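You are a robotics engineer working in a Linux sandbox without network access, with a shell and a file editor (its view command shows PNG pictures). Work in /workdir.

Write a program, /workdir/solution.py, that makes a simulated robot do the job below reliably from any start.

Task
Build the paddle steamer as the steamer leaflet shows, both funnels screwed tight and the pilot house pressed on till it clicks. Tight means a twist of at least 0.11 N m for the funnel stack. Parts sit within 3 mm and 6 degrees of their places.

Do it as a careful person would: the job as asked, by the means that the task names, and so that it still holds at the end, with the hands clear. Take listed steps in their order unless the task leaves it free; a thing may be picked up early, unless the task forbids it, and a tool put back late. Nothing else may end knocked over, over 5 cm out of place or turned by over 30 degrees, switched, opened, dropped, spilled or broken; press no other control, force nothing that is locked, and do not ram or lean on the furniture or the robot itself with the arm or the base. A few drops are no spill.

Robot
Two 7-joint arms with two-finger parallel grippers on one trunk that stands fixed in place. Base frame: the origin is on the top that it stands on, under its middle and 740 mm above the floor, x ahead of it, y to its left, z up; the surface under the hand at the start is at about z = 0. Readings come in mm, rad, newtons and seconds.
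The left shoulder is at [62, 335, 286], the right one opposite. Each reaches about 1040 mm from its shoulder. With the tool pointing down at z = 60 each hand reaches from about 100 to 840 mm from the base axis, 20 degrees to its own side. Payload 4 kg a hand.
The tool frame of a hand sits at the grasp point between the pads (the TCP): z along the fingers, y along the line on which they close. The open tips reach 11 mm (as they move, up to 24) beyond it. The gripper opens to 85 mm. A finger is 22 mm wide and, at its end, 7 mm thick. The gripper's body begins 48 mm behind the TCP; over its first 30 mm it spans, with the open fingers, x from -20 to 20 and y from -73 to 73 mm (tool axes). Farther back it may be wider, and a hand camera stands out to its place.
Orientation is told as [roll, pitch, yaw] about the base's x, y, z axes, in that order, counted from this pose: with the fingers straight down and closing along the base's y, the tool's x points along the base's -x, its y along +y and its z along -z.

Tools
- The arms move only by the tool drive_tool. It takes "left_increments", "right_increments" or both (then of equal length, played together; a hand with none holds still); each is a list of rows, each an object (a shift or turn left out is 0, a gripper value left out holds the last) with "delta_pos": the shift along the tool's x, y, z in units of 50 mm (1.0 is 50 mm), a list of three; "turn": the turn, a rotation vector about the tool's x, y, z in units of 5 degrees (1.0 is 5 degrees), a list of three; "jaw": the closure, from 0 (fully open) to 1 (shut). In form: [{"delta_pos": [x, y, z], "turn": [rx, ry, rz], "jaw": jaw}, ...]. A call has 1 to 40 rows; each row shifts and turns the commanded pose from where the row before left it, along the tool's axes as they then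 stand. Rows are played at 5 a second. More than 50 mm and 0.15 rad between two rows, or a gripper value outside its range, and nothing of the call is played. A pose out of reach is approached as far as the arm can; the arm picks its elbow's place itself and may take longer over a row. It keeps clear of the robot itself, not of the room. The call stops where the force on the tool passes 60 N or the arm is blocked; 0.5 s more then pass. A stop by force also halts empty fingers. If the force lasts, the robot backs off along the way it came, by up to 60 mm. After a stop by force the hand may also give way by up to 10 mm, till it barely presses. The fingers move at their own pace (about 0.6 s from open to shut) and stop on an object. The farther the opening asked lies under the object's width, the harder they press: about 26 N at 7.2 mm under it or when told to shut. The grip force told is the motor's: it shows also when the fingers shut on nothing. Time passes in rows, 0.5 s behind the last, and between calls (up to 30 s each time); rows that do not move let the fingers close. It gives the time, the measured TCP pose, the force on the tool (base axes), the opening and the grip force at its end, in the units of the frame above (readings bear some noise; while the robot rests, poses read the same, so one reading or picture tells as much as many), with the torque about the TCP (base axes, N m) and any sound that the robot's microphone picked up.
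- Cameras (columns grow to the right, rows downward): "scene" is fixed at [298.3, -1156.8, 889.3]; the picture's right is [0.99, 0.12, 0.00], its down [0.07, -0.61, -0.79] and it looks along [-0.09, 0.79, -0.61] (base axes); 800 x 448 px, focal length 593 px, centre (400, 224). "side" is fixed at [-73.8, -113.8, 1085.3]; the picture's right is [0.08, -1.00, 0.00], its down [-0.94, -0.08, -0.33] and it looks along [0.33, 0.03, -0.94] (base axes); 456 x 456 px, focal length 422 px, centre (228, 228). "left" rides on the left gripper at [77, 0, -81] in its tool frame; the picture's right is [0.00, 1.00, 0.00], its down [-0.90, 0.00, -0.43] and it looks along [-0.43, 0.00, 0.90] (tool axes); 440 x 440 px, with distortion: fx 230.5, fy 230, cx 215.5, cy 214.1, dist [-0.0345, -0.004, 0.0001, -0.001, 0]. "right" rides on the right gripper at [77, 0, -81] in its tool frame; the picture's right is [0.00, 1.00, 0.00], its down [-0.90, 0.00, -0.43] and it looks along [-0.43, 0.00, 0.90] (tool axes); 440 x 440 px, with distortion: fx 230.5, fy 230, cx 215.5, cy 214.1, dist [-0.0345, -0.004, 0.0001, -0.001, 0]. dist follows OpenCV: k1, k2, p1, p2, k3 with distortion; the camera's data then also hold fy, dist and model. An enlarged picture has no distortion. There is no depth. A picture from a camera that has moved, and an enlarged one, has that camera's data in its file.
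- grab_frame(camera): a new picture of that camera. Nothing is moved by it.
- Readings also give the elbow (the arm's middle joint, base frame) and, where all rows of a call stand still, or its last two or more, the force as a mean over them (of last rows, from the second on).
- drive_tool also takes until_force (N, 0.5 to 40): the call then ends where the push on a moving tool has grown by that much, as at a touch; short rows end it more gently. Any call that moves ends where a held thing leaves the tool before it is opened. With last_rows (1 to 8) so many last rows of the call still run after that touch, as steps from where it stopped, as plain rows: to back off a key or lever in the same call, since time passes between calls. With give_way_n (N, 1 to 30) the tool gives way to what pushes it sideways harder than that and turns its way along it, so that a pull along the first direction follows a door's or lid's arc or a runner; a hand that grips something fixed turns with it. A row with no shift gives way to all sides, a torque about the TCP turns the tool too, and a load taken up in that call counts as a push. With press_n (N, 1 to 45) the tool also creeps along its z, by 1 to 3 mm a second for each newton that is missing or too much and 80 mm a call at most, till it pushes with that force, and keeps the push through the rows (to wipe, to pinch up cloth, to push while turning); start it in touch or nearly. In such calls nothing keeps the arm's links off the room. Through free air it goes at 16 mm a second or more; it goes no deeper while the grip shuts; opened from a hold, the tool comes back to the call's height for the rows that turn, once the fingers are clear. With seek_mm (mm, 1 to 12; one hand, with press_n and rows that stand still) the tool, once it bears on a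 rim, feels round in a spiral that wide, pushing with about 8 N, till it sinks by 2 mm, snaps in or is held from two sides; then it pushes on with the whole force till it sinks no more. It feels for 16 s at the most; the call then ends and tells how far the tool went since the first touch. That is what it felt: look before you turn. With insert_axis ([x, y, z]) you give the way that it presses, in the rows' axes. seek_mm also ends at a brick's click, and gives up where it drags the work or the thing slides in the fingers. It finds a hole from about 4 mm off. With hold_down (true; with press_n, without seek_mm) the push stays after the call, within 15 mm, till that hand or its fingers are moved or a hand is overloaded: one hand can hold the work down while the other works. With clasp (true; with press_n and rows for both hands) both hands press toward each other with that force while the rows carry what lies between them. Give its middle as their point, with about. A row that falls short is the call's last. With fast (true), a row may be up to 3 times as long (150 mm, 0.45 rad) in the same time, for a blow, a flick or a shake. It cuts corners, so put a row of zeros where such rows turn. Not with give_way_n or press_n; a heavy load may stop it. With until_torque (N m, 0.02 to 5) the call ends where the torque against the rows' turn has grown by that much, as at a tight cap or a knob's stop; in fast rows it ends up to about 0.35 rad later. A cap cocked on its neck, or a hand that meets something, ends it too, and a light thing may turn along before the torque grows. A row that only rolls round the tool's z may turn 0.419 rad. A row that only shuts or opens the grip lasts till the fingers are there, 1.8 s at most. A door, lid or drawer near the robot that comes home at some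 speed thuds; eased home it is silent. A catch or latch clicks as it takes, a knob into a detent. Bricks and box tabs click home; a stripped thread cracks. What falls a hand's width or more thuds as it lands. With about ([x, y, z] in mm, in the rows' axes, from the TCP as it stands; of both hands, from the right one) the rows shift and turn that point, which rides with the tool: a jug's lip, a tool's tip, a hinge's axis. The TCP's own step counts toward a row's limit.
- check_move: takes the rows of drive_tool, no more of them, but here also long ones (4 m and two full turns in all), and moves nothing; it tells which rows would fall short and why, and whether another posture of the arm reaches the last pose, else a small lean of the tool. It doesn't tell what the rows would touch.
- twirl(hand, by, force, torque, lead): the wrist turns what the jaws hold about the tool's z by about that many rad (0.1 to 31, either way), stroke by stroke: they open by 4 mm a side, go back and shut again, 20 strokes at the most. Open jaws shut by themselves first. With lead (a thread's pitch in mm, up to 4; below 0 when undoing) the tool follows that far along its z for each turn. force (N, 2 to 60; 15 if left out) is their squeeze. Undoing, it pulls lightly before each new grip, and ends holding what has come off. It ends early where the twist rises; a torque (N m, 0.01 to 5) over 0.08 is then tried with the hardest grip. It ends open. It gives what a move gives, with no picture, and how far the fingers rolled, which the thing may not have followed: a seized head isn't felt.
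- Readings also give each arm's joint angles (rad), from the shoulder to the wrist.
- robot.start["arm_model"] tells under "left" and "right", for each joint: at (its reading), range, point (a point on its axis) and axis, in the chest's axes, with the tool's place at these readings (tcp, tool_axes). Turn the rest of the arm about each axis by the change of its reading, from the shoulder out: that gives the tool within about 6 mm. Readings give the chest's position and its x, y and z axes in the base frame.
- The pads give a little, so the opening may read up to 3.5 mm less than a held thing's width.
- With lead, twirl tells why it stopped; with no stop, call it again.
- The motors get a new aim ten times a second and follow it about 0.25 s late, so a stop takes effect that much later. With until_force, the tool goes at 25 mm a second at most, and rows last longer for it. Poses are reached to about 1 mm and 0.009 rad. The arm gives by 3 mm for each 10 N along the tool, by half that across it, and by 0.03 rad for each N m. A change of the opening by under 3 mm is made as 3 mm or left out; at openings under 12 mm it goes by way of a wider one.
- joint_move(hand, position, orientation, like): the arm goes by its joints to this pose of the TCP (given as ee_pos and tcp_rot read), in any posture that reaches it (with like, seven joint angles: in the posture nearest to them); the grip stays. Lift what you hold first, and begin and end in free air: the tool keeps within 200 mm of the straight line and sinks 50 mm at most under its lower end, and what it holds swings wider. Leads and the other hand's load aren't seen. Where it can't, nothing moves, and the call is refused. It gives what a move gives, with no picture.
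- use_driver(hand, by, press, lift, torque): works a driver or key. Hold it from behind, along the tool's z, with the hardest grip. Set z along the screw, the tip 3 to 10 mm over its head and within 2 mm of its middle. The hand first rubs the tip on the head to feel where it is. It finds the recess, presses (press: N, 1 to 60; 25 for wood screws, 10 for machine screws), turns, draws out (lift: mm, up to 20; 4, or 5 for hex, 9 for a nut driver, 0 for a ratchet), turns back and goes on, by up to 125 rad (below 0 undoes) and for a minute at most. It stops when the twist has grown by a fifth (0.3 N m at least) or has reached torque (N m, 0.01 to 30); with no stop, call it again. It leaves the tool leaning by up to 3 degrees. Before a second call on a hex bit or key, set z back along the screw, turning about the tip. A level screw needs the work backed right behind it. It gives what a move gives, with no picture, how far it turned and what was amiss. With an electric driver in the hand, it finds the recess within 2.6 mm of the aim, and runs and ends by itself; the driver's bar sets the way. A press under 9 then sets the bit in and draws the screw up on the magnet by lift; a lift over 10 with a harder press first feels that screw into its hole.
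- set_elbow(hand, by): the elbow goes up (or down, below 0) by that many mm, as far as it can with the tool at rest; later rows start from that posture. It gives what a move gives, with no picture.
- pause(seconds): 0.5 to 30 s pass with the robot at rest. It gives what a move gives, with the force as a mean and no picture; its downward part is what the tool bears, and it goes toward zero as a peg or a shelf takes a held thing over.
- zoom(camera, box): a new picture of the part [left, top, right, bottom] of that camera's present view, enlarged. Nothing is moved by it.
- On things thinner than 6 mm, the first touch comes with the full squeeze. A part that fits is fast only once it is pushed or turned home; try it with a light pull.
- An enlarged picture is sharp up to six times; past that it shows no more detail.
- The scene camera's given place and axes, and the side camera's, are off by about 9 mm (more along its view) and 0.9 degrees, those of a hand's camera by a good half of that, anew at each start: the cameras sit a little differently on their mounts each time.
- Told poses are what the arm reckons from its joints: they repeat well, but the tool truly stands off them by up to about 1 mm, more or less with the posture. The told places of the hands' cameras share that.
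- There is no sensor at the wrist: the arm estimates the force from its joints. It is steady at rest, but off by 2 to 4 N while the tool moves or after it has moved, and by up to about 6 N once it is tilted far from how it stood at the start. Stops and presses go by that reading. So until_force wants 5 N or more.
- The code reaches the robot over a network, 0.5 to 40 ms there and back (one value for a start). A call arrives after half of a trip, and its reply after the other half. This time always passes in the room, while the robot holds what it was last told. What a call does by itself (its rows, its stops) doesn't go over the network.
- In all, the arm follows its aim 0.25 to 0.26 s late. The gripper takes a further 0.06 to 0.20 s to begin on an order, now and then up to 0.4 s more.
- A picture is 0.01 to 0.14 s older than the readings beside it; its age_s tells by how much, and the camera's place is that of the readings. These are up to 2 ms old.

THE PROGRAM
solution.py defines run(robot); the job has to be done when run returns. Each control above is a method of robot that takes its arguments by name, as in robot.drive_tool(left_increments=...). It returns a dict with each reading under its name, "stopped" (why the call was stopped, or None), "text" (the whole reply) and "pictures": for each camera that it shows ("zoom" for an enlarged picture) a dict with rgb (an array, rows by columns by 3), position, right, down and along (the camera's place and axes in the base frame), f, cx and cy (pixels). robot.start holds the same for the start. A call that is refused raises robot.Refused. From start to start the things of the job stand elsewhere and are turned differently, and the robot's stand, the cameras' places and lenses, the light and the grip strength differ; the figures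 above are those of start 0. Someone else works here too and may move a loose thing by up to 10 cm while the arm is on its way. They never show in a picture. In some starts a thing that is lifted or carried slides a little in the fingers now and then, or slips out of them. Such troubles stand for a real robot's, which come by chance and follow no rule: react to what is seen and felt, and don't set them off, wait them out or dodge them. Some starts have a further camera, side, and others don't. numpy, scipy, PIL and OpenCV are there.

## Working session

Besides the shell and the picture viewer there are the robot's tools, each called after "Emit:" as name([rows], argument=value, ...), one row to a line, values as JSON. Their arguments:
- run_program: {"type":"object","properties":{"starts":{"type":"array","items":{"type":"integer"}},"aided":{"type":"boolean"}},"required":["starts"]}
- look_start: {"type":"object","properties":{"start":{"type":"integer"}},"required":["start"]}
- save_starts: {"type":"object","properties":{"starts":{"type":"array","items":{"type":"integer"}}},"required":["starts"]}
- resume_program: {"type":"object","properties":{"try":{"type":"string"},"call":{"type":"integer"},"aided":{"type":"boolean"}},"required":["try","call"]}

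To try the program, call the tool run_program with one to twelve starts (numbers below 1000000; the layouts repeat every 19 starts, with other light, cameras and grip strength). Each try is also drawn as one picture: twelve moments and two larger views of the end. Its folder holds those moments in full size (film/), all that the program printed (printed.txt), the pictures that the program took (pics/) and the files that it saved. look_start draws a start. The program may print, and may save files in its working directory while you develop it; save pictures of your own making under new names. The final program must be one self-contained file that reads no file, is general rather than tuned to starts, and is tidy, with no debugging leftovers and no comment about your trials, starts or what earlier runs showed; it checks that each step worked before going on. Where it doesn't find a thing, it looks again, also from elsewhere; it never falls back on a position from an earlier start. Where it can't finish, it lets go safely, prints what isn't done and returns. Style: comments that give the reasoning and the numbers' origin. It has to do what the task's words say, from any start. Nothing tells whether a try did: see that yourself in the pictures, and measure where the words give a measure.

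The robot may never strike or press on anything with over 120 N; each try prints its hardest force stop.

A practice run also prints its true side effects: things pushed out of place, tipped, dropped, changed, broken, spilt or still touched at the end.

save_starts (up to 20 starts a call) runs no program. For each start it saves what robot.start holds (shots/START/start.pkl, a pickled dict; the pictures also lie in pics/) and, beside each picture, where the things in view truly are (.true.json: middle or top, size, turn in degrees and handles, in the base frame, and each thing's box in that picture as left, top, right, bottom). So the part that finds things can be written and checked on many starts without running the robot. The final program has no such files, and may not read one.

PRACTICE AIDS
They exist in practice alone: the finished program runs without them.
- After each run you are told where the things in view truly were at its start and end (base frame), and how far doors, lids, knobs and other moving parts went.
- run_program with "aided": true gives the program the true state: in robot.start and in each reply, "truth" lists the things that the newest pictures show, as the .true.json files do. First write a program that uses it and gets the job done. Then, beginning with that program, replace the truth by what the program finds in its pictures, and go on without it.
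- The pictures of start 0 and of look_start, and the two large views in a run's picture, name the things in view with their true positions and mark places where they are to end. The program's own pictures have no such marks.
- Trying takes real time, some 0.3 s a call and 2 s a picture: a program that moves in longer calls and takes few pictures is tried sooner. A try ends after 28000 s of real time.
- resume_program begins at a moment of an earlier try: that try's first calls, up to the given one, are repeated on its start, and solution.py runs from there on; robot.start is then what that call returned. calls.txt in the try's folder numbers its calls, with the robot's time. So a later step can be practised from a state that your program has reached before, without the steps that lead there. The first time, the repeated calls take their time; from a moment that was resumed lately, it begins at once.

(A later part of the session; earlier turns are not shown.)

```bash
cd /workdir && cat src/e_arm.py src/h_eyes.py
```

```text
# ----------------------------------------------------------------------------------------------
# The robot: kinematics, the room that it takes up, and its moves.
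# ----------------------------------------------------------------------------------------------

TOOL_DOWN = np.diag([-1.0, 1.0, -1.0])  # the tool's axes at roll = pitch = yaw = 0
CAMERA_MOUNT = pose([77, 0, -81], np.c_[Y, unit(np.array([-0.9, 0, -0.43])), unit(np.array([-0.43, 0, 0.9]))])
FULL_OPEN = 85.0
SWIVELS = rad([0, -20, 20, -42, 42, -68, 68])  # the elbow's places to choose from; 0 is straight up
ELBOW_UP = np.array([0, 0.3, 0, 1.5, 0, 1.0, 0])
PARKED = np.array([0, -0.5, 0, 1.1, 0, 1.5, 0])  # folded up above its own foot, out of the other's way
LIMIT_MARGIN = 0.09  # rad kept from every joint's end


class Trouble(Exception):
    """A step did not go as planned; the caller looks again and tries anew."""


class NoWay(Trouble):
    """The arm can't get where it is wanted."""


def closure(gap):
    return float(np.clip(1 - gap / FULL_OPEN, 0, 1))


def tip_reach(gap):
    """How far the finger tips stand beyond the TCP: they swing on 57 mm links, from 11 mm (open) to 24."""
    return 24 - 57.15 + np.sqrt(57.15 ** 2 - (np.asarray(gap) / 2 - 5.3) ** 2)


def finger_balls(gap):
    """Rows (x, y, z, radius) in the tool frame. A pad is 22 x 37 mm and 7 thick at its end, 13 farther up."""
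    tip, rows = tip_reach(gap), []
    for side in (-1, 1):
        for x in (-11, 0, 11):
            rows += [(x, side * (gap / 2 + y), tip, 0) for y in (0, 7)]
            rows += [(x, side * (gap / 2 + y), tip - z, 0) for y in (0, 13) for z in (7, 17, 27, 36)]
        rows += [(x, side * (gap / 2 + 3.5), tip - 3.5, 3.5) for x in (-5.5, 5.5)]
        rows += [(x, side * (gap / 2 + 6.5), tip - z, 6.5) for x in (-4.5, 4.5) for z in (12, 22, 32)]
        knuckle, elbow = np.array([side * (gap / 2 + 16), tip - 49]), np.array([side * (48 + gap / 8), -62 - gap / 8])
        rows += [(x, *(knuckle + (elbow - knuckle) * t), 14) for x in (-5, 5) for t in (0, 0.5, 1)]
    return np.array(rows, float)


# Palm, gripper body and wrist, plug box, camera with its bracket, and the wrist's housing.
BODY_BALLS = np.array([(x, y, -54.5, 6.5) for x in (-13.5, 0, 13.5) for y in (-13, 0, 13)]
                      + [(0, y, -73, 20) for y in (-20, 0, 20)] + [(0, 0, z, 40) for z in (-112, -140, -175, -210, -250)]
                      + [(-40, 0, -88, 22), (-40, 0, -104, 22), (81, 0, -95, 24), (50, 0, -110, 15),
                         (58, 22, -165, 32), (58, -22, -165, 32)], float)
LINK_RADII = np.array([52, 52, 52, 60, 70, 55, 48, 45, 48, 58.0])  # five balls on each of upper arm and forearm


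def hand_balls(gap):
    return np.vstack([finger_balls(gap), BODY_BALLS])


def hand_screen(gap, play=3.0):
    """The hand as its own camera sees it. The two fingers may stand off to one side together, by up to 2.5 mm."""
    tip = tip_reach(gap)
    screen = block([-23, -42, -100], [23, 42, -46])
    for side in (-1, 1):
        for x, inner, outer, z0, z1 in ((12, -play, 17, -38, 0.7), (20, -4, 34, -62, -36), (20, -30, 36, -90, -56)):
            ys = sorted([side * (gap / 2 + inner), side * (gap / 2 + outer)])
            screen += block([-x, ys[0], tip + z0], [x, ys[1], tip + z1])
    return screen


class Arm:
    """One arm: its model from robot.start, its latest readings and its camera's calibration."""

    def __init__(self, start, name):
        self.name = name
        model = start["arm_model"][name]
        points = np.vstack([model["point"], model["tcp"]])
        axes, tool = unit(np.array(model["axis"])), np.array(model["tool_axes"]).T
        for i in reversed(range(7)):  # turn the model back to all joints at zero: the arm stands straight up
            back = rot(axes[i], -model["at"][i])
            points[i + 1:] = (points[i + 1:] - points[i]) @ back.T + points[i]
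            axes[i + 1:], tool = axes[i + 1:] @ back.T, back @ tool
        self.points, self.axes, self.tool_axes = points + start["chest position"], np.round(axes), np.round(tool)
        self.low, self.high = np.array(model["range"]).T
        self.shoulder = np.array([*self.points[0, :2], self.points[1, 2]])
        self.side = np.sign(self.shoulder[1])
        self.roll_sign = self.axes[6] @ self.tool_axes[:, 2]  # how the last joint turns the tool about its z
        self.foot = rod(self.shoulder * [1, 1, 0], self.shoulder, 50)
        self.column = self.foot + rod(self.shoulder - 70 * Z, self.shoulder + 50 * Z, 72)
        self.camera_error, self.balance = np.zeros(6), np.ones(3)
        self.held = self.grip = self.width = None  # the thing in the hand, its pose in the tool frame, its width there
        lens = start["pictures"][name]
        self.focal, self.centre, self.picture_size = lens["f"], np.array([lens["cx"], lens["cy"]]), len(lens["rgb"])
        self.read(start)
        self.aim = self.tool  # the commanded pose; rows count from it, and the tool scatters round it by 0.3 mm

    def read(self, reply):
        if self.name + "_ee_pos" in reply:
            turn = Rotation.from_euler("xyz", reply[self.name + "_tcp_rot"]).as_matrix()
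            self.tool = pose(reply[self.name + "_ee_pos"], turn @ TOOL_DOWN)
            self.joints = np.array(reply[self.name + "_joint angles"], float)
            self.gap = float(np.clip(reply[self.name + "_finger_gap"], 0, FULL_OPEN))
            self.force = np.array(reply[self.name + "_force"], float)
            self.moment = np.array(reply[self.name + "_moment"], float)

    def forward(self, q):
        """A point on each joint, the joints' axes and the tool's pose."""
        turn, points, axes = np.eye(3), [np.broadcast_to(self.points[0], q.shape[:-1] + (3,))], []
        for i in range(7):
            turn = turn @ rot(self.axes[i], q[..., i])
            axes.append(turn @ self.axes[i])
            points.append(points[-1] + turn @ (self.points[i + 1] - self.points[i]))
        return np.stack(points[:7], -2), np.stack(axes, -2), pose(points[7], turn @ self.tool_axes)

    def solve(self, tool, swivel):
        """Joint angles in closed form, leaving out the links' few mm of side offset. NaN: out of reach."""
        upper, fore, hand = np.diff(self.points[[1, 3, 5, 7], 2])
        line = tool[..., :3, 3] - hand * tool[..., :3, 2] - self.shoulder
        length, line = norm(line), unit(line)
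        bend = np.arccos(np.clip((length ** 2 - upper ** 2 - fore ** 2) / (2 * upper * fore), -1, 1))
        lift = np.arctan2(fore * np.sin(bend), upper + fore * np.cos(bend))[..., None]
        aside = unit(np.cross(Z, line))
        out = np.cos(swivel)[..., None] * np.cross(line, aside) + np.sin(swivel)[..., None] * aside
        z, y = line * np.cos(lift) + out * np.sin(lift), np.cross(out, line)
        shoulder = np.stack([np.cross(y, z), y, z], -1)
        wrist = np.swapaxes(shoulder @ rot(Y, bend), -1, -2) @ tool[..., :3, :3] @ self.tool_axes.T
        signs = self.axes.sum(1)

        def angles(m, joints):  # z-y-z angles; of the two solutions the one whose first joint is turned less
            t = np.stack([np.arctan2(m[..., 1, 2], m[..., 0, 2]), np.arccos(np.clip(m[..., 2, 2], -1, 1)),
                          np.arctan2(m[..., 2, 1], -m[..., 2, 0])], -1)
            flip = np.abs(t[..., :1]) > np.where(t[..., 1:2] > 0.6, 2.4, np.pi / 2)
            return np.where(flip, wrap(t * [1, -1, 1] + [np.pi, 0, np.pi]), t) * signs[joints]

        bend = np.where(bend > 0.25, bend, np.nan) + 0 * swivel
        return np.concatenate([angles(shoulder, slice(0, 3)), bend[..., None], angles(wrist, slice(4, 7))], -1)

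    def follow(self, q, tool, steps=5):
        """The posture near q that puts the tool at a pose (damped least squares)."""
        for _ in range(steps):
            points, axes, now = self.forward(q)
            rows = np.concatenate([np.cross(axes, now[..., None, :3, 3] - points) / 300, axes], -1)
            error = difference(tool, now) / [300, 300, 300, 1, 1, 1]
            normal = np.swapaxes(rows, -1, -2) @ rows + 1e-4 * np.eye(6)
            q = q + np.clip((rows @ np.linalg.solve(normal, error[..., None]))[..., 0], -0.4, 0.4)
        return q

    def slack(self, q):
        return np.minimum(q - self.low, self.high - q).min(-1)

    def link_balls(self, points):
        t = np.linspace(0.2, 1, 5)[:, None]
        return np.concatenate([points[..., [a], :] * (1 - t) + points[..., [b], :] * t for a, b in ((1, 3), (3, 5))], -2)

    def links(self, q):
        p = self.forward(q)[0]
        return self.column + rod(p[1], p[3] + 60 * unit(p[3] - p[1]), 72) + rod(p[3], p[5] + 55 * unit(p[5] - p[3]), 62)

    def body(self, q):
        """The whole arm, as an obstacle for the other one."""
        p, _, tool = self.forward(q)
        return (self.links(q) + rod(p[5], tool[:3, 3] - 130 * tool[:3, 2], 52)
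                + (block([-58, -55, -200], [102, 55, -72]) + block([-22, -75, -90], [22, 75, 24])).at(tool))

    @property
    def balls(self):
        """The hand with what it holds."""
        load = apply(self.grip, self.held.kind.shape.corners[::5]) if self.held else np.zeros((0, 3))
        return np.vstack([hand_balls(self.gap), np.c_[load, np.zeros(len(load))]])

    def hand_clearance(self, tool, balls, solids):
        return (solids + self.column).clearance(apply(tool, balls[:, :3]), balls[:, 3]).min(-1)

    def link_clearance(self, q, solids):
        """Clearance of upper arm and forearm from the solids, and of the hand from its own upper arm."""
        points, _, tool = self.forward(q)
        links = self.link_balls(points)
        own = norm(apply(tool, BODY_BALLS[:, :3])[..., None, :] - links[..., None, :5, :])
        own = (own - BODY_BALLS[:, 3:] - LINK_RADII[:5]).min((-1, -2))
        return np.minimum(solids.clearance(links, LINK_RADII).min(-1), own)

    def postures(self, strokes, solids, start=None):
        """For each stroke (tool poses along a short straight move) the best posture at its first pose, and
        a cost that counts joint travel, swivel and nearness to limits; infinite where there is none."""
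        start = self.joints if start is None else start
        q = self.solve(strokes[:, None], SWIVELS[:, None])
        with np.errstate(invalid="ignore"):
            slack = self.slack(q).min(-1)
            good = (slack > LIMIT_MARGIN) & (np.abs(q - q[:, :, :1]).max((-1, -2)) < 1.0)
        cost = np.full(good.shape, np.inf)
        if good.any():
            room = self.link_clearance(q[good], solids).min(-1)
            travel = np.abs(q[:, :, 0] - np.reshape(start, (-1, 1, 7)))[good].max(-1)
            straight_wrist = np.maximum(0.35 - np.abs(q[good][..., 5]).min(-1), 0)
            cost[good] = np.where(room > 15, 0.25 * travel + 0.3 * np.abs(SWIVELS * good)[good] + 3 * straight_wrist
                                  + 3 * np.maximum(0.3 - slack[good], 0) + (40 - np.minimum(room, 40)) / 50, np.inf)
        best, rows = cost.argmin(1), np.arange(len(strokes))
        return q[rows, best, 0], cost[rows, best]

    def route(self, goal, solids):
        """Postures to pass, with straight lines in joint space between them, or None."""
        balls = self.balls

        def clearance(q):
            return np.minimum(self.link_clearance(q, solids), self.hand_clearance(self.forward(q)[2], balls, solids))

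        ends = np.array([self.joints, goal])
        end_room, known = clearance(ends), {}

        def free(a, b):
            if (a.tobytes(), b.tobytes()) not in known:
                q = np.linspace(a, b, int(np.abs(a - b).max() / 0.035) + 3)
                # Ask for 25 mm, but less close to an end that has less itself.
                wanted = np.minimum(25, (end_room - 2 + 40 * np.abs(q[:, None] - ends).max(-1)).min(-1))
                known[a.tobytes(), b.tobytes()] = bool((clearance(q) > wanted).all())
            return known[a.tobytes(), b.tobytes()]

        def stops(q):
            tool = self.forward(q)[2]
            back = [shifted(tool, way) for way in (60 * Z, 150 * Z, -90 * tool[:3, 2], [-80, 0, 200])]
            heading = np.arctan2(*(tool[:3, 3] - self.shoulder)[1::-1]) * self.axes[0, 2]
            found = [*self.follow(np.tile(q, (4, 1)), np.array(back), 8), np.r_[heading, -0.2, 0, 1.75, 0, 1.3, q[6]],
                     np.r_[PARKED[:6], q[6]]]
            return [[]] + [[stop] for stop in found if self.slack(stop) > LIMIT_MARGIN]

        routes = [[self.joints, *a, *b, goal] for a in stops(self.joints) for b in stops(goal)]
        for route in sorted(routes, key=lambda r: (np.abs(np.diff(r, axis=0)).max(1) + 0.3).sum()):
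            if all(free(a, b) for a, b in zip(route, route[1:])):
                return route[1:]
        return None


class Robot:
    """The robot's controls, with poses in the base frame."""

    def __init__(self, robot):
        self.robot = robot
        self.arms = [Arm(robot.start, name) for name in ("left", "right")]
        self.clicked = False  # a catch has been heard to take

    def other(self, arm):
        return self.arms[arm is self.arms[0]]

    def call(self, arm, control, **arguments):
        try:
            reply = getattr(self.robot, control)(**arguments)
        except self.robot.Refused as refusal:
            raise NoWay(f"{control} was refused: {refusal}") from None
        arm.read(reply)
        self.clicked |= any(sound in str(reply.get("heard")) for sound in ("click", "snap"))
        if reply["stopped"] or norm(arm.aim[:3, 3] - arm.tool[:3, 3]) > 2.5:
            arm.aim = arm.tool
        if arm.held and arm.gap < arm.width - 6:
            thing, arm.held = arm.held, None
            thing.pose, thing.lost = arm.tool @ arm.grip, True
            raise Trouble(f"the {thing.kind.name} slipped out of the fingers")
        return reply

    def swing_to(self, arm, goal):
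        """Along a straight line in joint space. Long lines go in parts, so that joint_move, which keeps
        the tool near a straight line in space, has no cause to take another way. A line that it
        refuses is tried in shorter parts."""
        last = 20
        for _ in range(24):
            q = np.linspace(arm.joints, goal, 21)
            path = arm.forward(q)[2][:, :3, 3]
            while last > 2 and (norm(path[:last + 1] - np.linspace(path[0], path[last], last + 1)).max() > 110
                                or path[:last + 1, 2].min() < min(path[0, 2], path[last, 2]) - 30):
                last -= 2
            tool = arm.forward(q[last])[2]
            angles = Rotation.from_matrix(tool[:3, :3] @ TOOL_DOWN).as_euler("xyz")
            try:
                reply = self.call(arm, "joint_move", hand=arm.name, position=tool[:3, 3].tolist(),
                                  orientation=angles.tolist(), like=q[last].tolist())
            except NoWay:
                if last < 2:
                    raise
                last = 2 * last // 3
                continue
            if reply["stopped"] or norm(arm.tool[:3, 3] - tool[:3, 3]) > 6:
                raise Trouble(f"the {arm.name} arm was stopped on its way: {reply['stopped']}")
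            arm.aim = tool
            if last == 20:
                return
            last = 20
        raise NoWay(f"the {arm.name} arm got stuck on its way")

    def rows(self, arm, rows, **options):
        return self.call(arm, "drive_tool", **{arm.name + "_increments": rows}, **options)

    def drive(self, arm, *tools, step=20.0, gap=None, **options):
        """Straight through the given tool poses, by step mm a row. Tells whether it was stopped."""
        path = [arm.aim]
        for tool in tools:
            start, change = path[-1], difference(tool, path[-1])
            count = int(max(norm(change[:3]) / step, norm(change[3:]) / 0.1)) + 1
            path += [nudged(start, change * (k + 1) / count) for k in range(count)]
        rows = [{"delta_pos": (move[:3, 3] / 50).tolist(),
                 "turn": (Rotation.from_matrix(move[:3, :3]).as_rotvec(degrees=True) / 5).tolist()}
                for move in inverse(path[:-1]) @ path[1:]]
        if gap is not None:
            rows[0]["jaw"] = closure(gap)
        for first in range(0, len(rows), 40):
            arm.aim = path[min(first + 40, len(rows))]
            if self.rows(arm, rows[first:first + 40], **options)["stopped"]:
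                return True
        return False

    def jaws(self, arm, gap):
        self.rows(arm, [{"jaw": closure(gap)}])

# ----------------------------------------------------------------------------------------------
# Getting about, and keeping track of the things on the table.
# ----------------------------------------------------------------------------------------------

# Directions to look from: straight above, and rings at 70, 55 and 40 degrees over the table.
SIGHTS = np.concatenate([[rot(Y, 0.03) @ Z]] + [ANY_TURN[::2] @ rot(Y, rad(slant)) @ Z for slant in (20, 35, 50)])


class Scout(Robot):
    """The robot with what it knows of the room and the things in it."""

    def __init__(self, robot):
        super().__init__(robot)
        self.rng = np.random.default_rng(0)
        self.room, self.things, self.hull = UNSEEN_ROOM, [], None

    def standing(self, *but):
        return [thing for thing in self.things if not thing.lost and thing not in (*but, *(arm.held for arm in self.arms))]

    @property
    def top(self):
        return max([POST_TOP] + [thing.corners[:, 2].max() for thing in self.standing()])

    def solids(self, arm, *but):
        """All that this arm has to keep off while the other one is parked."""
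        return self.room + self.other(arm).body(PARKED) + solids_of(self.standing(*but))

    def airspace(self, arm):
        """Things may be moved at any time, so crossing moves keep over the tallest of them everywhere."""
        other = self.other(arm)
        return self.room + other.body(other.joints) + block([-FAR, -FAR, 0], [FAR, FAR, self.top])

    def rise(self, arm):
        high = risen(arm.aim, arm.balls, self.top)
        if high[2, 3] > arm.aim[2, 3] + 8 and self.drive(arm, high):
            raise Trouble(f"the {arm.name} hand was stopped on its way up")

    def travel(self, arm, q):
        self.rise(arm)
        route = arm.route(q, self.airspace(arm))
        if route is None:
            raise NoWay(f"the {arm.name} arm has no free way")
        for stop in route:
            self.swing_to(arm, stop)

    def park(self, arm):
        if np.abs(arm.joints - PARKED).max() > 0.2:
            self.travel(arm, PARKED)

    def go(self, arm, tools, costs=0.0, postures=None):
        """Goes to the cheapest of these tool poses that can be reached, and tells which it is."""
        self.park(self.other(arm))
        solids = self.airspace(arm)
        if postures is None:
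            postures, more = arm.postures(tools[:, None], solids)
            costs = costs + more + np.where(arm.hand_clearance(tools, arm.balls, solids) > 12, 0, np.inf)
        for k in np.argsort(costs)[:min(np.isfinite(costs).sum(), 6)]:
            with contextlib.suppress(NoWay):
                self.travel(arm, arm.follow(postures[k], tools[k]))
                return k
        raise NoWay(f"the {arm.name} arm can't get there")

    def zoom(self, arm, low, side, held_hides=True):
        picture = self.call(arm, "zoom", camera=arm.name, box=[*map(float, low), *map(float, np.add(low, side))])
        other = self.other(arm)
        screen = hand_screen(arm.gap, 3 if held_hides else -3).at(arm.tool)
        screen += arm.links(arm.joints) + other.body(other.joints) + TRUNK
        if arm.held and held_hides:
            screen += arm.held.kind.shape.solids.at(arm.tool @ arm.grip)
        return View(arm, picture["pictures"]["zoom"], screen)

    def snap(self, arm, points, border, held_hides=True):
        """Enlarged pictures of the points and a border (mm) round them; a long stretch takes two."""
        p = apply(inverse(arm.tool @ CAMERA_MOUNT), points)
        pixels, size = p[:, :2] / np.maximum(p[:, 2:], 1) * arm.focal + arm.centre, arm.picture_size
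        shown = (np.abs(pixels - size / 2) < size / 2).all(1)
        if not shown.any():
            return []
        pixels, pad = pixels[shown], 6 + border * arm.focal / np.median(p[shown, 2])
        along = pixels[:, np.ptp(pixels, axis=0).argmax()]
        near = along < (along.min() + along.max()) / 2
        views = []
        for part in (pixels[near], pixels[~near]) if np.ptp(along) > 150 else (pixels,):
            side = np.clip(np.ptp(part, axis=0).max() + 2 * pad, size / 6, size)
            views.append(self.zoom(arm, np.clip((part.min(0) + part.max(0) - side) / 2, 0, size - side), side, held_hides))
        return views

    def look(self, arm, middle, direction, distance, wrist=None):
        """Brings the camera to where it sees a place from about that direction. The place comes to lie a
        little above the picture's middle, clear of the fingers."""
        axes = np.array([swing(Z, -sight) for sight in SIGHTS])[:, None] @ ANY_TURN[::2] @ rot(X, -0.2)
        tools = (pose(middle + distance * SIGHTS[:, None], axes) @ inverse(CAMERA_MOUNT)).reshape(-1, 4, 4)
        blocked = (self.room + self.other(arm).body(PARKED) + arm.column).hide(middle + 20 * Z, middle + distance * SIGHTS)
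        costs = np.repeat(degrees_between(SIGHTS, direction) / 12 + 10 * blocked, 12) + np.maximum(tilt(tools) - 60, 0) / 20
        if wrist is not None:
            costs += np.nan_to_num(np.abs(arm.solve(tools, np.zeros(len(tools)))[:, 6] - wrist))
        self.go(arm, tools, costs)

    def sweep(self, arm):
        """Pictures of this arm's half of the table. The camera looks back towards the robot, so that the
        fingers hide nothing, from stations that are within the free space of any stand."""
        views = []
        for y in (410, 270, 130) if arm.side > 0 else (-370, -235, -100):
            self.go(arm, pose([330, y, 370], rot(Z, np.pi) @ rot(Y, rad([0, 8])) @ TOOL_DOWN), np.array([0, 1]))
            views += [self.zoom(arm, (left, 18), 250) for left in (0, 190)]
        return views

    def calibrate(self, arm, views):
        """Finds how the camera sits on its mount, from the hull seen from four sides with the wrist turned."""
        for _ in range(3):
            T = find(HULL, views, [], self.room, self.rng).pose
            if T is None:
                views = self.sweep(arm) + self.sweep(self.other(arm))
                continue
            taken = []
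            for way, wrist in ((Z, 0), (0.6 * Y + Z, -1.5), (Z - 0.6 * X, 0), (Z - 0.6 * Y, 1.5)):
                self.look(arm, T[:3, 3] + 40 * Z, T[:3, :3] @ way, 270, wrist)
                views = [view for x in (-100, 0, 100) for view in self.snap(arm, apply(T, np.array([[x, 0, 40]])), 64)]
                taken += views
            level = rest_of(HULL, T)[1]
            prior = belief(shifted(level, -level[2, 3] * Z), [50, 50, 0.5], [0.002, 0.002, 1])
            if fit(HULL.shape, prior[0], taken, 16, Solids(), prior, calibrate=True)[1] > 0.8:
                return
            arm.camera_error = np.zeros(6)  # the hull was moved meanwhile
        raise Trouble("the hull was not found")

    def survey(self):
        """Finds the room and all the things in it."""
        for arm in self.arms:  # a hand may start close over a leaflet
            self.drive(arm, shifted(arm.aim, [-30, 0, 60]), step=45)
        views = []
        for arm in self.arms:
            own = self.sweep(arm)
            arm.balance = colour_balance(own)
            views += own
        self.room = measure_room(views)
        for arm in reversed(self.arms):
            self.calibrate(arm, views)
        self.room = measure_room(views)
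        for kind in KIT:
            merit, T = find(kind, views, self.standing(), self.room, self.rng)
            self.things.append(Thing(kind, T if merit else pose([300, 0, 0])))
            self.things[-1].lost = merit < LIKELY
        self.hull = self.things[0]
        for thing in self.things:
            if thing.lost:
                with contextlib.suppress(Trouble):  # it is looked for again when its turn comes
                    self.regain(thing)

    def two_views(self, place, distance, border):
        """Pictures of a place from two sides, by the hand on that side of the table."""
        arm, views = min(self.arms, key=lambda arm: abs(place[1] - 0.5 * arm.shoulder[1])), []
        for way in (Z + 0.4 * X, Z - 0.4 * arm.side * Y):
            with contextlib.suppress(NoWay):
                self.look(arm, place, way, distance)
                views += self.snap(arm, place[None], border)
        return views

    def guise(self, thing):
        """What a thing looks like, and the other things. The hull is seen together with what is built in,
        save the wheel, which spins."""
        riders = tuple(part for part in self.things
                       if thing is self.hull and part.seat is not None and part.kind is not WHEEL)
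        return steamer_kind(riders) if riders else thing.kind, self.standing(thing, *riders)

    def regain(self, thing):
        """Looks for a lost thing, first where it is thought to be and then farther and farther off."""
        (kind, others), near = self.guise(thing), thing.middle * [1, 1, 0]
        others = [other for other in others if not (thing is self.hull and other.seat is not None)]
        places = np.array(list(itertools.product((130, 390), range(-560, 700, 205), [0])), float)
        places = places[self.room.clearance(places + 30 * Z) > -60]
        for place in [near, *places[np.argsort(norm(places - near))]]:
            merit, T = find(kind, self.two_views(place, 340, 165), others, self.room, self.rng)
            if 0 < merit < SURE:
                views = self.two_views(Thing(kind, T).middle, 200 + kind.shape.radius, 30 + kind.shape.radius)
                merit, T = find(kind, views, others, self.room, self.rng)
            if merit > LIKELY:
                return self.put(thing, T)
        raise Trouble(f"the {kind.name} is nowhere to be seen")

    def track(self, thing, views, span, turns=np.eye(4)[None]):
        """Fits a thing to fresh views, and tells whether it is still about there."""
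        kind, others = self.guise(thing)
        merit, T = settle(kind, thing.pose @ turns, views, solids_of(others), self.room, span)
        if merit:
            self.put(thing, T)
        if merit and kind is not thing.kind:  # the parts have some play, so the hull's own edges have the last word
            prior = belief(T, 0.7, [0.002, 0.002, 0.01])
            self.put(thing, fit(HULL.shape, T, views, 1.5, solids_of(self.standing(thing)), prior)[0])
        return merit > 0

    def put(self, thing, T):
        """Notes a new pose; all that is on board goes with the hull."""
        for part in self.standing(thing) if thing is self.hull else ():
            seat = inverse(thing.pose) @ part.pose if part.seat is None else part.seat
            x, y, z = apply(seat, part.kind.shape.middle[None])[0]
            if abs(x) < 160 and abs(y) < 38 and z > 24:
                part.pose = T @ seat
        thing.pose, thing.lost = T, False
```

```bash
cd /workdir && cat src/f_world.py src/g_plan.py
```

```text
# ----------------------------------------------------------------------------------------------
# The world: the room round the table, and where the things on it lie.
# ----------------------------------------------------------------------------------------------

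FAR = 3000
# The trunk between the arms: its foot, the plate on that, and the pole that leans back from it.
TRUNK = (block([-47, -47, 0], [47, 47, 85], True) + block([-115, -31, 78], [76, 31, 114])
         + rod(80 * Z, np.array([-200, 0, 800.0]), 38))


def room_solids(left, right, back, leaflets=()):
    """The table, a wall on the left and at the back, the saw table on the right (200 mm high with its
    boxes, more at its mitre gauge) and leaflets that lean back by 27 degrees."""
    solids = (TRUNK + block([-FAR, -FAR, -FAR], [FAR, FAR, 0]) + block([-FAR, left, 0], [FAR, FAR, FAR])
              + block([back, -FAR, 0], [FAR, FAR, FAR]) + block([-FAR, -FAR, 0], [FAR, right, 200])
              + block([-FAR, -FAR, 0], [120, right - 30, 250]))
    for foot, half in leaflets:
        solids += block([0, -half, 0], [200, half, 300]).at(foot @ pose(axes=rot(Y, rad(27))))
    return solids


# Till the room has been seen: keep high above the table, and within what any stand of the robot leaves free.
UNSEEN_ROOM = room_solids(545, -440, 660, [(pose([440, 0, 0]), FAR)])


def measure_room(views):
    """The room, from a plan of the table top that is put together from the views."""
    cell = 2.0
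    xs, ys = np.arange(130, 580, cell), np.arange(-800, 900, cell)
    ground = np.stack(np.meshgrid(xs, ys, [0], indexing="ij"), -1)[:, :, 0]
    plan = np.zeros((3, len(xs), len(ys)))
    for view in views:
        pixels, _ = view.project(ground)
        shows, paints = view.shows(pixels), view.paints[view.cells(pixels)]
        plan += np.array([paints[..., TABLE], paints[..., [WHITE, WOOD]].max(-1), np.ones(shows.shape)]) * shows
    green, paper = plan[:2] / np.maximum(plan[2], 1)
    strips = ys[ndimage.median_filter(green[xs < 430].mean(0), 7) > 0.35]
    if len(strips) * cell < 150:
        raise Trouble("the table's edges were not seen")
    # A leaflet's foot is a line 420 mm long, nearly along y, with paper behind it and none in front.
    step = ndimage.correlate1d(paper, np.r_[-np.ones(3), 0, np.ones(3)] / 3, axis=0)
    step *= np.outer(xs > 380, (ys > strips.min()) & (ys < strips.max()))
    slopes = np.linspace(-0.08, 0.08, 21)
    lines = np.array([ndimage.uniform_filter1d(
        cv2.warpAffine(step, np.array([[1, 0, 0], [-slope, 1, slope * len(ys) / 2]]), step.shape[::-1]),
        int(420 / cell), axis=1, mode="constant") for slope in slopes])
    leaflets = []
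    while lines.max() > 0.3:
        k, i, j = np.unravel_index(lines.argmax(), lines.shape)
        foot = [xs[i] + slopes[k] * (j - len(ys) / 2) * cell, ys[j], 0]
        leaflets.append((pose(foot, rot(Z, -slopes[k])), 235))
        lines[:, :, np.abs(ys - ys[j]) < 380] = 0
    back = max([foot[0, 3] + 190 for foot, _ in leaflets], default=600)
    return room_solids(strips.max() - 3, strips.min() - 3, back, leaflets)


class Thing:
    """A part or a board, and where it was last seen."""

    def __init__(self, kind, T):
        self.kind, self.pose = kind, T
        self.seat = None  # its pose in the hull's frame, once it is built in
        self.lost = False  # it is no longer where it was last seen
        self.fast = False  # it is screwed tight or has clicked

    @property
    def middle(self):
        return apply(self.pose, self.kind.shape.middle[None])[0]

    @property
    def corners(self):
        return apply(self.pose, self.kind.shape.corners)

    @property
    def solids(self):
        return self.kind.shape.solids.at(self.pose)


def solids_of(things):
    return sum((thing.solids for thing in things), Solids())


def showing(views, shape, T):
    """The views that have some of the shape in them."""
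    return [view for view in views if view.shows(view.project(apply(T, shape.corners[::7]))[0], 6).mean() > 0.12]


def tidied(kind, T):
    """Of the poses that can't be told from T, the one whose z, and then whose x, points up most."""
    if kind.round:
        T = T @ pose(axes=rot(Z, np.arctan2(T[2, 1], T[2, 0]) * (abs(T[2, 2]) < 0.99)))
    same = T @ kind.same
    return same[(same[:, 2, 2] + 0.3 * same[:, 2, 0].round(1)).argmax()]


def nearest(kind, T, other):
    """Of the poses that can't be told from T, the one that is turned least from another pose."""
    same = T @ kind.same
    T = same[norm(difference(same, other)[:, 3:]).argmin()]
    return T @ pose(axes=rot(Z, difference(other, T)[3:] @ T[:3, 2] * kind.round))


def rest_of(kind, T):
    """The nearest way of resting: its quarter turns from upright, and T tipped onto it if that is near."""
    axes, middle = tidied(kind, T)[:3, :3], pose(kind.shape.middle)
    rank, up = max(((rank, axes @ up) for rank, ups in enumerate(kind.rests) for up in ups), key=lambda r: r[1][2])
    turn = swing(up, Z) if degrees_between(up, Z) < 25 else np.eye(3)
    return rank, pose((T @ middle)[:3, 3], turn @ T[:3, :3]) @ inverse(middle)


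# A fit's merit is its share of edges found plus half its share of paint that matches. A true pose gets
# 1.1 to 1.5 from close by and less from afar; a wrong pose on the right part gets up to 0.85.
Sighting = collections.namedtuple("Sighting", "merit pose")
UNSEEN, POSSIBLE, LIKELY, SURE = Sighting(0.0, None), 0.78, 0.92, 1.08


def better(*sightings):
    return max(sightings, key=lambda sighting: sighting.merit)


def sighting(kind, T, share, views, others):
    """How well a fitted pose is borne out. Its main paint and any red have to show in their places."""
    seen, matched = paint_seen(kind.shape, T, views, others)
    plain = (seen > 0.04 * seen.sum()) & np.isin(np.arange(len(seen)), [kind.colour, RED])
    if seen.sum() < 0.02 * kind.shape.areas.sum() or (matched < 0.25 * seen)[plain].any():
        return UNSEEN
    merit = share + 0.5 * matched.sum() / seen.sum()
    return Sighting(merit, T) if merit > POSSIBLE else UNSEEN


def settle(kind, starts, views, others, room, span):
    """Fits a thing at rest from each of the starting poses, and gives the best sighting.
    Most things lie flat on the table, a board or its rails, so that fit is preferred to a free one."""
    shape, ground = kind.shape, room + others

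    def sightings(start, span):
        near, (rank, level) = showing(views, shape, start), rest_of(kind, start)
        corners = apply(level, shape.corners)
        under = corners.mean(0) * [1, 1, 0] + np.outer(LEVELS - 1, Z)
        drop = corners[:, 2].min() - LEVELS[ground.clearance(under) < 0].max(initial=0) * bool(kind.pinches)
        flat, grounded = shifted(level, -drop * Z), abs(drop) < 10 or not kind.pinches
        if near and grounded:
            prior = belief(flat, [20, 20, 0.7], [0.003, 0.003, 0.4])
            merit, T = sighting(kind, *fit(shape, flat, near, span, others, prior), near, others)
            # From above, a block looks much the same either way up; it is far more often upright.
            yield Sighting(merit * (1.04 if rank == 0 else 1.02), T)
        if near and kind.pinches:
            T, share = fit(shape, start, near, span, others, belief(level, 10, [0.03, 0.03, 0.3]), ground)
            # A small part can't stand at a slight lean.
            if not (grounded and rank == 0 and shape.radius < 45 and abs(T[2, 2]) > np.cos(rad(8)) and kind is not WHEEL):
                merit, T = sighting(kind, T, share, near, others)
                yield Sighting(merit * (1.02 if rank == 0 else 1), T)

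    best = better(UNSEEN, *(found for start in starts for found in sightings(start, span)))
    if 0 < best.merit < 1.4 and shape.radius < 45:  # edges lie close on a small part, and may have been mixed up
        best = better(best, *(found for start in shifted(best.pose, 1.5 * QUARTERS[:, 0]) for found in sightings(start, 2)))
    return best


def find(kind, views, known, room, rng):
    """Looks through the views for a thing of this kind that is none of the known ones."""
    shape, others, best = kind.shape, solids_of(known), UNSEEN

    def judge(poses):
        # Nothing reaches into the table or a wall, and few things lie higher than a board's rails.
        floor = (poses[:, 2, :3] @ shape.corners[::5].T).min(1) + poses[:, 2, 3]
        odd = np.maximum(-floor - 1, 0) / 10 + np.clip(floor - 17, 0, 10) / 100
        odd += 10 * (room.clearance(apply(poses, shape.middle[None])[:, 0]) < 1)
        return paint_match(shape, poses, views, masks) - odd * shape.areas.sum() / 4

    # First only against the table; then also against the foot of the leaflets, whose print can mislead;
    # last also in front of the known things.
    for level, things in ((3, known), (45, known), (3, [thing for thing in known if thing.kind is kind])):
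        masks = [view.unexplained(things, kind, room, level) for view in views]
        poses = guesses(kind, views, masks, rng)
        if len(poses):
            starts = [tidied(kind, T @ turn) for T in climb(shape, poses, judge, rng)[:3] for turn in kind.alike]
            best = better(best, settle(kind, starts, views, others, room, 2 + shape.radius / 20))
        if best.merit > SURE:
            break
    return best


# Large things are looked for first, so that their colours can't pass for a small one's.
KIT = [HULL, SALOON, DECK, BERTH, ROOF, WHEEL, TRAY, TRAY, HOUSE, FUNNEL, FUNNEL, BARREL, BARREL, FLAGSTAFF]

# ----------------------------------------------------------------------------------------------
# Planning: how to hold a part so that the hand has room both where it lies and where it goes.
# The hand comes down on a part, and puts it down, along a vertical stroke.
# ----------------------------------------------------------------------------------------------

Plan = collections.namedtuple("Plan", "cost arm tool width goal")
MARGINS = (8.0, 5.5, 3.5, 2.0)  # how far each open pad may stand off the part
LEAST_ROOM = 1.5  # round the fingers, in a plan; as it is carried out, that much may be used up
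HEADROOM = 28.0  # over the tallest thing, for all moves across the table


@functools.cache
def grips(kind):
    """Every way to hold a kind: tool poses in the part's frame, the widths held, and costs for holds
    that cover little of the part or lie far from its middle."""
    found = []
    for pinch in kind.pinches:
        tip, balls = tip_reach(pinch.width), hand_balls(pinch.width)
        tools = pose(pinch.aims[:, None, None], pinch.tools[:, None]) @ pose(np.outer([-1.5, 1, 3.5, 6, 9] - tip, Z))
        tools = tools.reshape(-1, 4, 4)
        places = apply(inverse(tools), pinch.places)
        inside = np.minimum(11 - np.abs(places[..., 0]), 18.5 - np.abs(places[..., 2] - (tip - 18.5)))
        touch = np.clip(inside / 4, 0, 1)  # a place near the pad's rim is soon lost
        cover = touch.sum(1) / touch.sum(1).max()
        lever = norm(touch @ pinch.places / (touch.sum(1)[:, None] + 1e-9) - kind.shape.middle * Z)
        keep = cover >= pinch.least
        keep[keep] = kind.shape.solids.clearance(apply(tools[keep], balls[:, :3]), balls[:, 3], 1).min(1) > -0.6
        found.append((tools[keep], np.full(keep.sum(), pinch.width), 0.35 / cover[keep] + lever[keep] / 25))
    return [np.concatenate(column) for column in zip(*found)]


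def tilt(tools):
    return degrees_between(tools[..., :3, 2], -Z)


def risen(tools, balls, top):
    """The tool poses lifted till all the balls have headroom over a height."""
    lowest = (apply(tools, balls[:, :3])[..., 2] - balls[:, 3]).min(-1)
    return shifted(tools, np.maximum(top + HEADROOM - lowest, 0)[..., None] * Z)


def room_round(tools, gap, solids):
    """The hand's least clearance on its way down to these poses. All but the fingers wants 3 mm more."""
    balls = hand_balls(gap)
    points = apply(tools, balls[:, :3])[..., None, :, :] + np.outer([0, 14, 35], Z)[:, None]
    return solids.clearance(points, balls[:, 3] + 3 * (balls[:, 3] > 6.5), 6).min((-1, -2))


def opening(tools, width, solids, least=0.0):
    """For each tool pose the best gap for the open jaws, and a cost for being cramped."""
    shut = room_round(tools, width, solids)
    costs = np.full((len(MARGINS), len(tools)), np.inf)
    for cost, margin in zip(costs, MARGINS):
        todo = (shut > least) & (costs.min(0) > 2 / margin)
        room = np.minimum(shut[todo], room_round(tools[todo], min(width + 2 * margin, FULL_OPEN), solids))
        cost[todo] = np.where(room > least, 2 / margin + 2 / np.maximum(room, 1) - 0.33, np.inf)
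    margins = np.where(costs.min(0) < np.inf, np.array(MARGINS)[costs.argmin(0)], min(MARGINS))
    return np.minimum(width + 2 * margins, FULL_OPEN), costs.min(0)


def stroke_costs(arm, tools, widths, solids, top, least=0.0, start=None):
    """What strokes down to these tool poses cost the arm and the hand; infinite where they can't be made."""
    high = risen(tools, hand_balls(FULL_OPEN), top + 30)
    q, costs = arm.postures(np.stack([high, nudged(tools, difference(high, tools) / 2), tools], 1), solids, start)
    costs[arm.hand_clearance(high, hand_balls(40), solids) < 8] = np.inf
    for width in np.unique(widths):
        rows = (widths == width) & (costs < np.inf)
        costs[rows] += opening(tools[rows], width, solids + arm.column, least)[1]
    return q, costs


def slant_cost(tools):
    """For a leaning tool, and for a camera that sees the finger tips at a flat angle."""
    sight = tools[..., :3, :3] @ (22 * Z - CAMERA_MOUNT[:3, 3])
    return (tilt(tools) / 35) ** 2 + np.maximum(degrees_between(sight, -Z) - 45, 0) / 60


def best_plan(arm, thing, goals, goal_costs, solids, top, most_tilt, rng):
    """The cheapest way for this arm to bring a thing to one of the goal poses, or None. The tool may
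    lean by most_tilt degrees: the first where it takes the thing, the second where it puts it."""
    tools, widths, costs = grips(thing.kind)
    picks = thing.pose @ tools
    # Pads that don't close level would have to get under the part.
    keep = (tilt(picks) < most_tilt[0]) & (np.abs(picks[:, 2, 1]) < 0.45)
    tools, widths, picks = tools[keep], widths[keep], picks[keep]
    costs = costs[keep] + slant_cost(picks) + 3 * np.abs(picks[:, 2, 1]) + norm(thing.middle - arm.shoulder) / 150
    puts = goals[:, None] @ tools
    put_costs = goal_costs[:, None] + slant_cost(puts) + 3 * np.abs(puts[..., 2, 1])
    put_costs[(tilt(puts) > most_tilt[1]) | (np.abs(puts[..., 2, 1]) > 0.52)] = np.inf
    useful = put_costs.min(0) < np.inf
    q = np.zeros((len(tools), 7))
    q[useful], pick_costs = stroke_costs(arm, picks[useful], widths[useful], solids, top, LEAST_ROOM)
    costs[useful] += pick_costs
    totals, best = (put_costs + costs).ravel(), None
    order = np.argsort(totals + rng.uniform(0, 0.3, len(totals)))[:min(np.isfinite(totals).sum(), 12000)]
    for first in range(0, len(order), 500):
        chunk = order[first:first + 500]
        if best and (best.cost < totals[chunk[0]] + 1 or first >= 3000):
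            break
        goal, grip = np.unravel_index(chunk, put_costs.shape)
        cost = totals[chunk] + stroke_costs(arm, puts[goal, grip], widths[grip], solids, top, LEAST_ROOM, q[grip])[1]
        k = cost.argmin()
        if cost[k] < (best.cost if best else np.inf):
            best = Plan(cost[k], arm, tools[grip[k]], widths[grip[k]], goals[goal[k]])
    return best


def free_places(thing, rank, things, room, arms):
    """Poses in which a thing would rest on a flat, roomy spot of the table or a board, with their costs."""
    kind, others = thing.kind, [other for other in things if other is not thing]
    ground = room + solids_of(others) + arms[0].column + arms[1].column
    spots = np.array(list(itertools.product(np.arange(140, 460, 20), np.arange(-560, 680, 20), (0, 9))), float)
    patch = np.concatenate([ANY_TURN[:, 0] * share * (kind.shape.radius + 4) for share in (0.1, 0.4, 0.7, 1)])
    spots = spots[(ground.clearance(spots[:, None] + patch + 3 * Z, reach=3).min(1) > 2)
                  & (ground.clearance(spots[:, None] + patch - Z, reach=3).max(1) < 0)]
    space = ground.clearance(spots + 100 * Z, reach=100) + solids_of(
        other for other in others if other.kind is not TRAY).clearance(spots, kind.shape.radius, 80)
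    costs = (180 - space) / 40 + norm(spots - thing.middle) / 300
    chosen = []
    while len(chosen) < 6 and costs.min(initial=np.inf) < np.inf:
        chosen.append((spots[costs.argmin()], costs.min()))
        costs[norm(spots - chosen[-1][0]) < 70] = np.inf
    goals = []
    for axes in [turn @ swing(up, Z) for up in kind.rests[rank] for turn in ANY_TURN[::2]]:
        foot = np.r_[(axes @ kind.shape.middle)[:2], (kind.shape.corners @ axes[2]).min()]
        goals += [(pose(spot - foot, axes), cost) for spot, cost in chosen]
    if not goals:
        raise Trouble(f"there is no free place for the {kind.name}")
    return map(np.array, zip(*goals))
```

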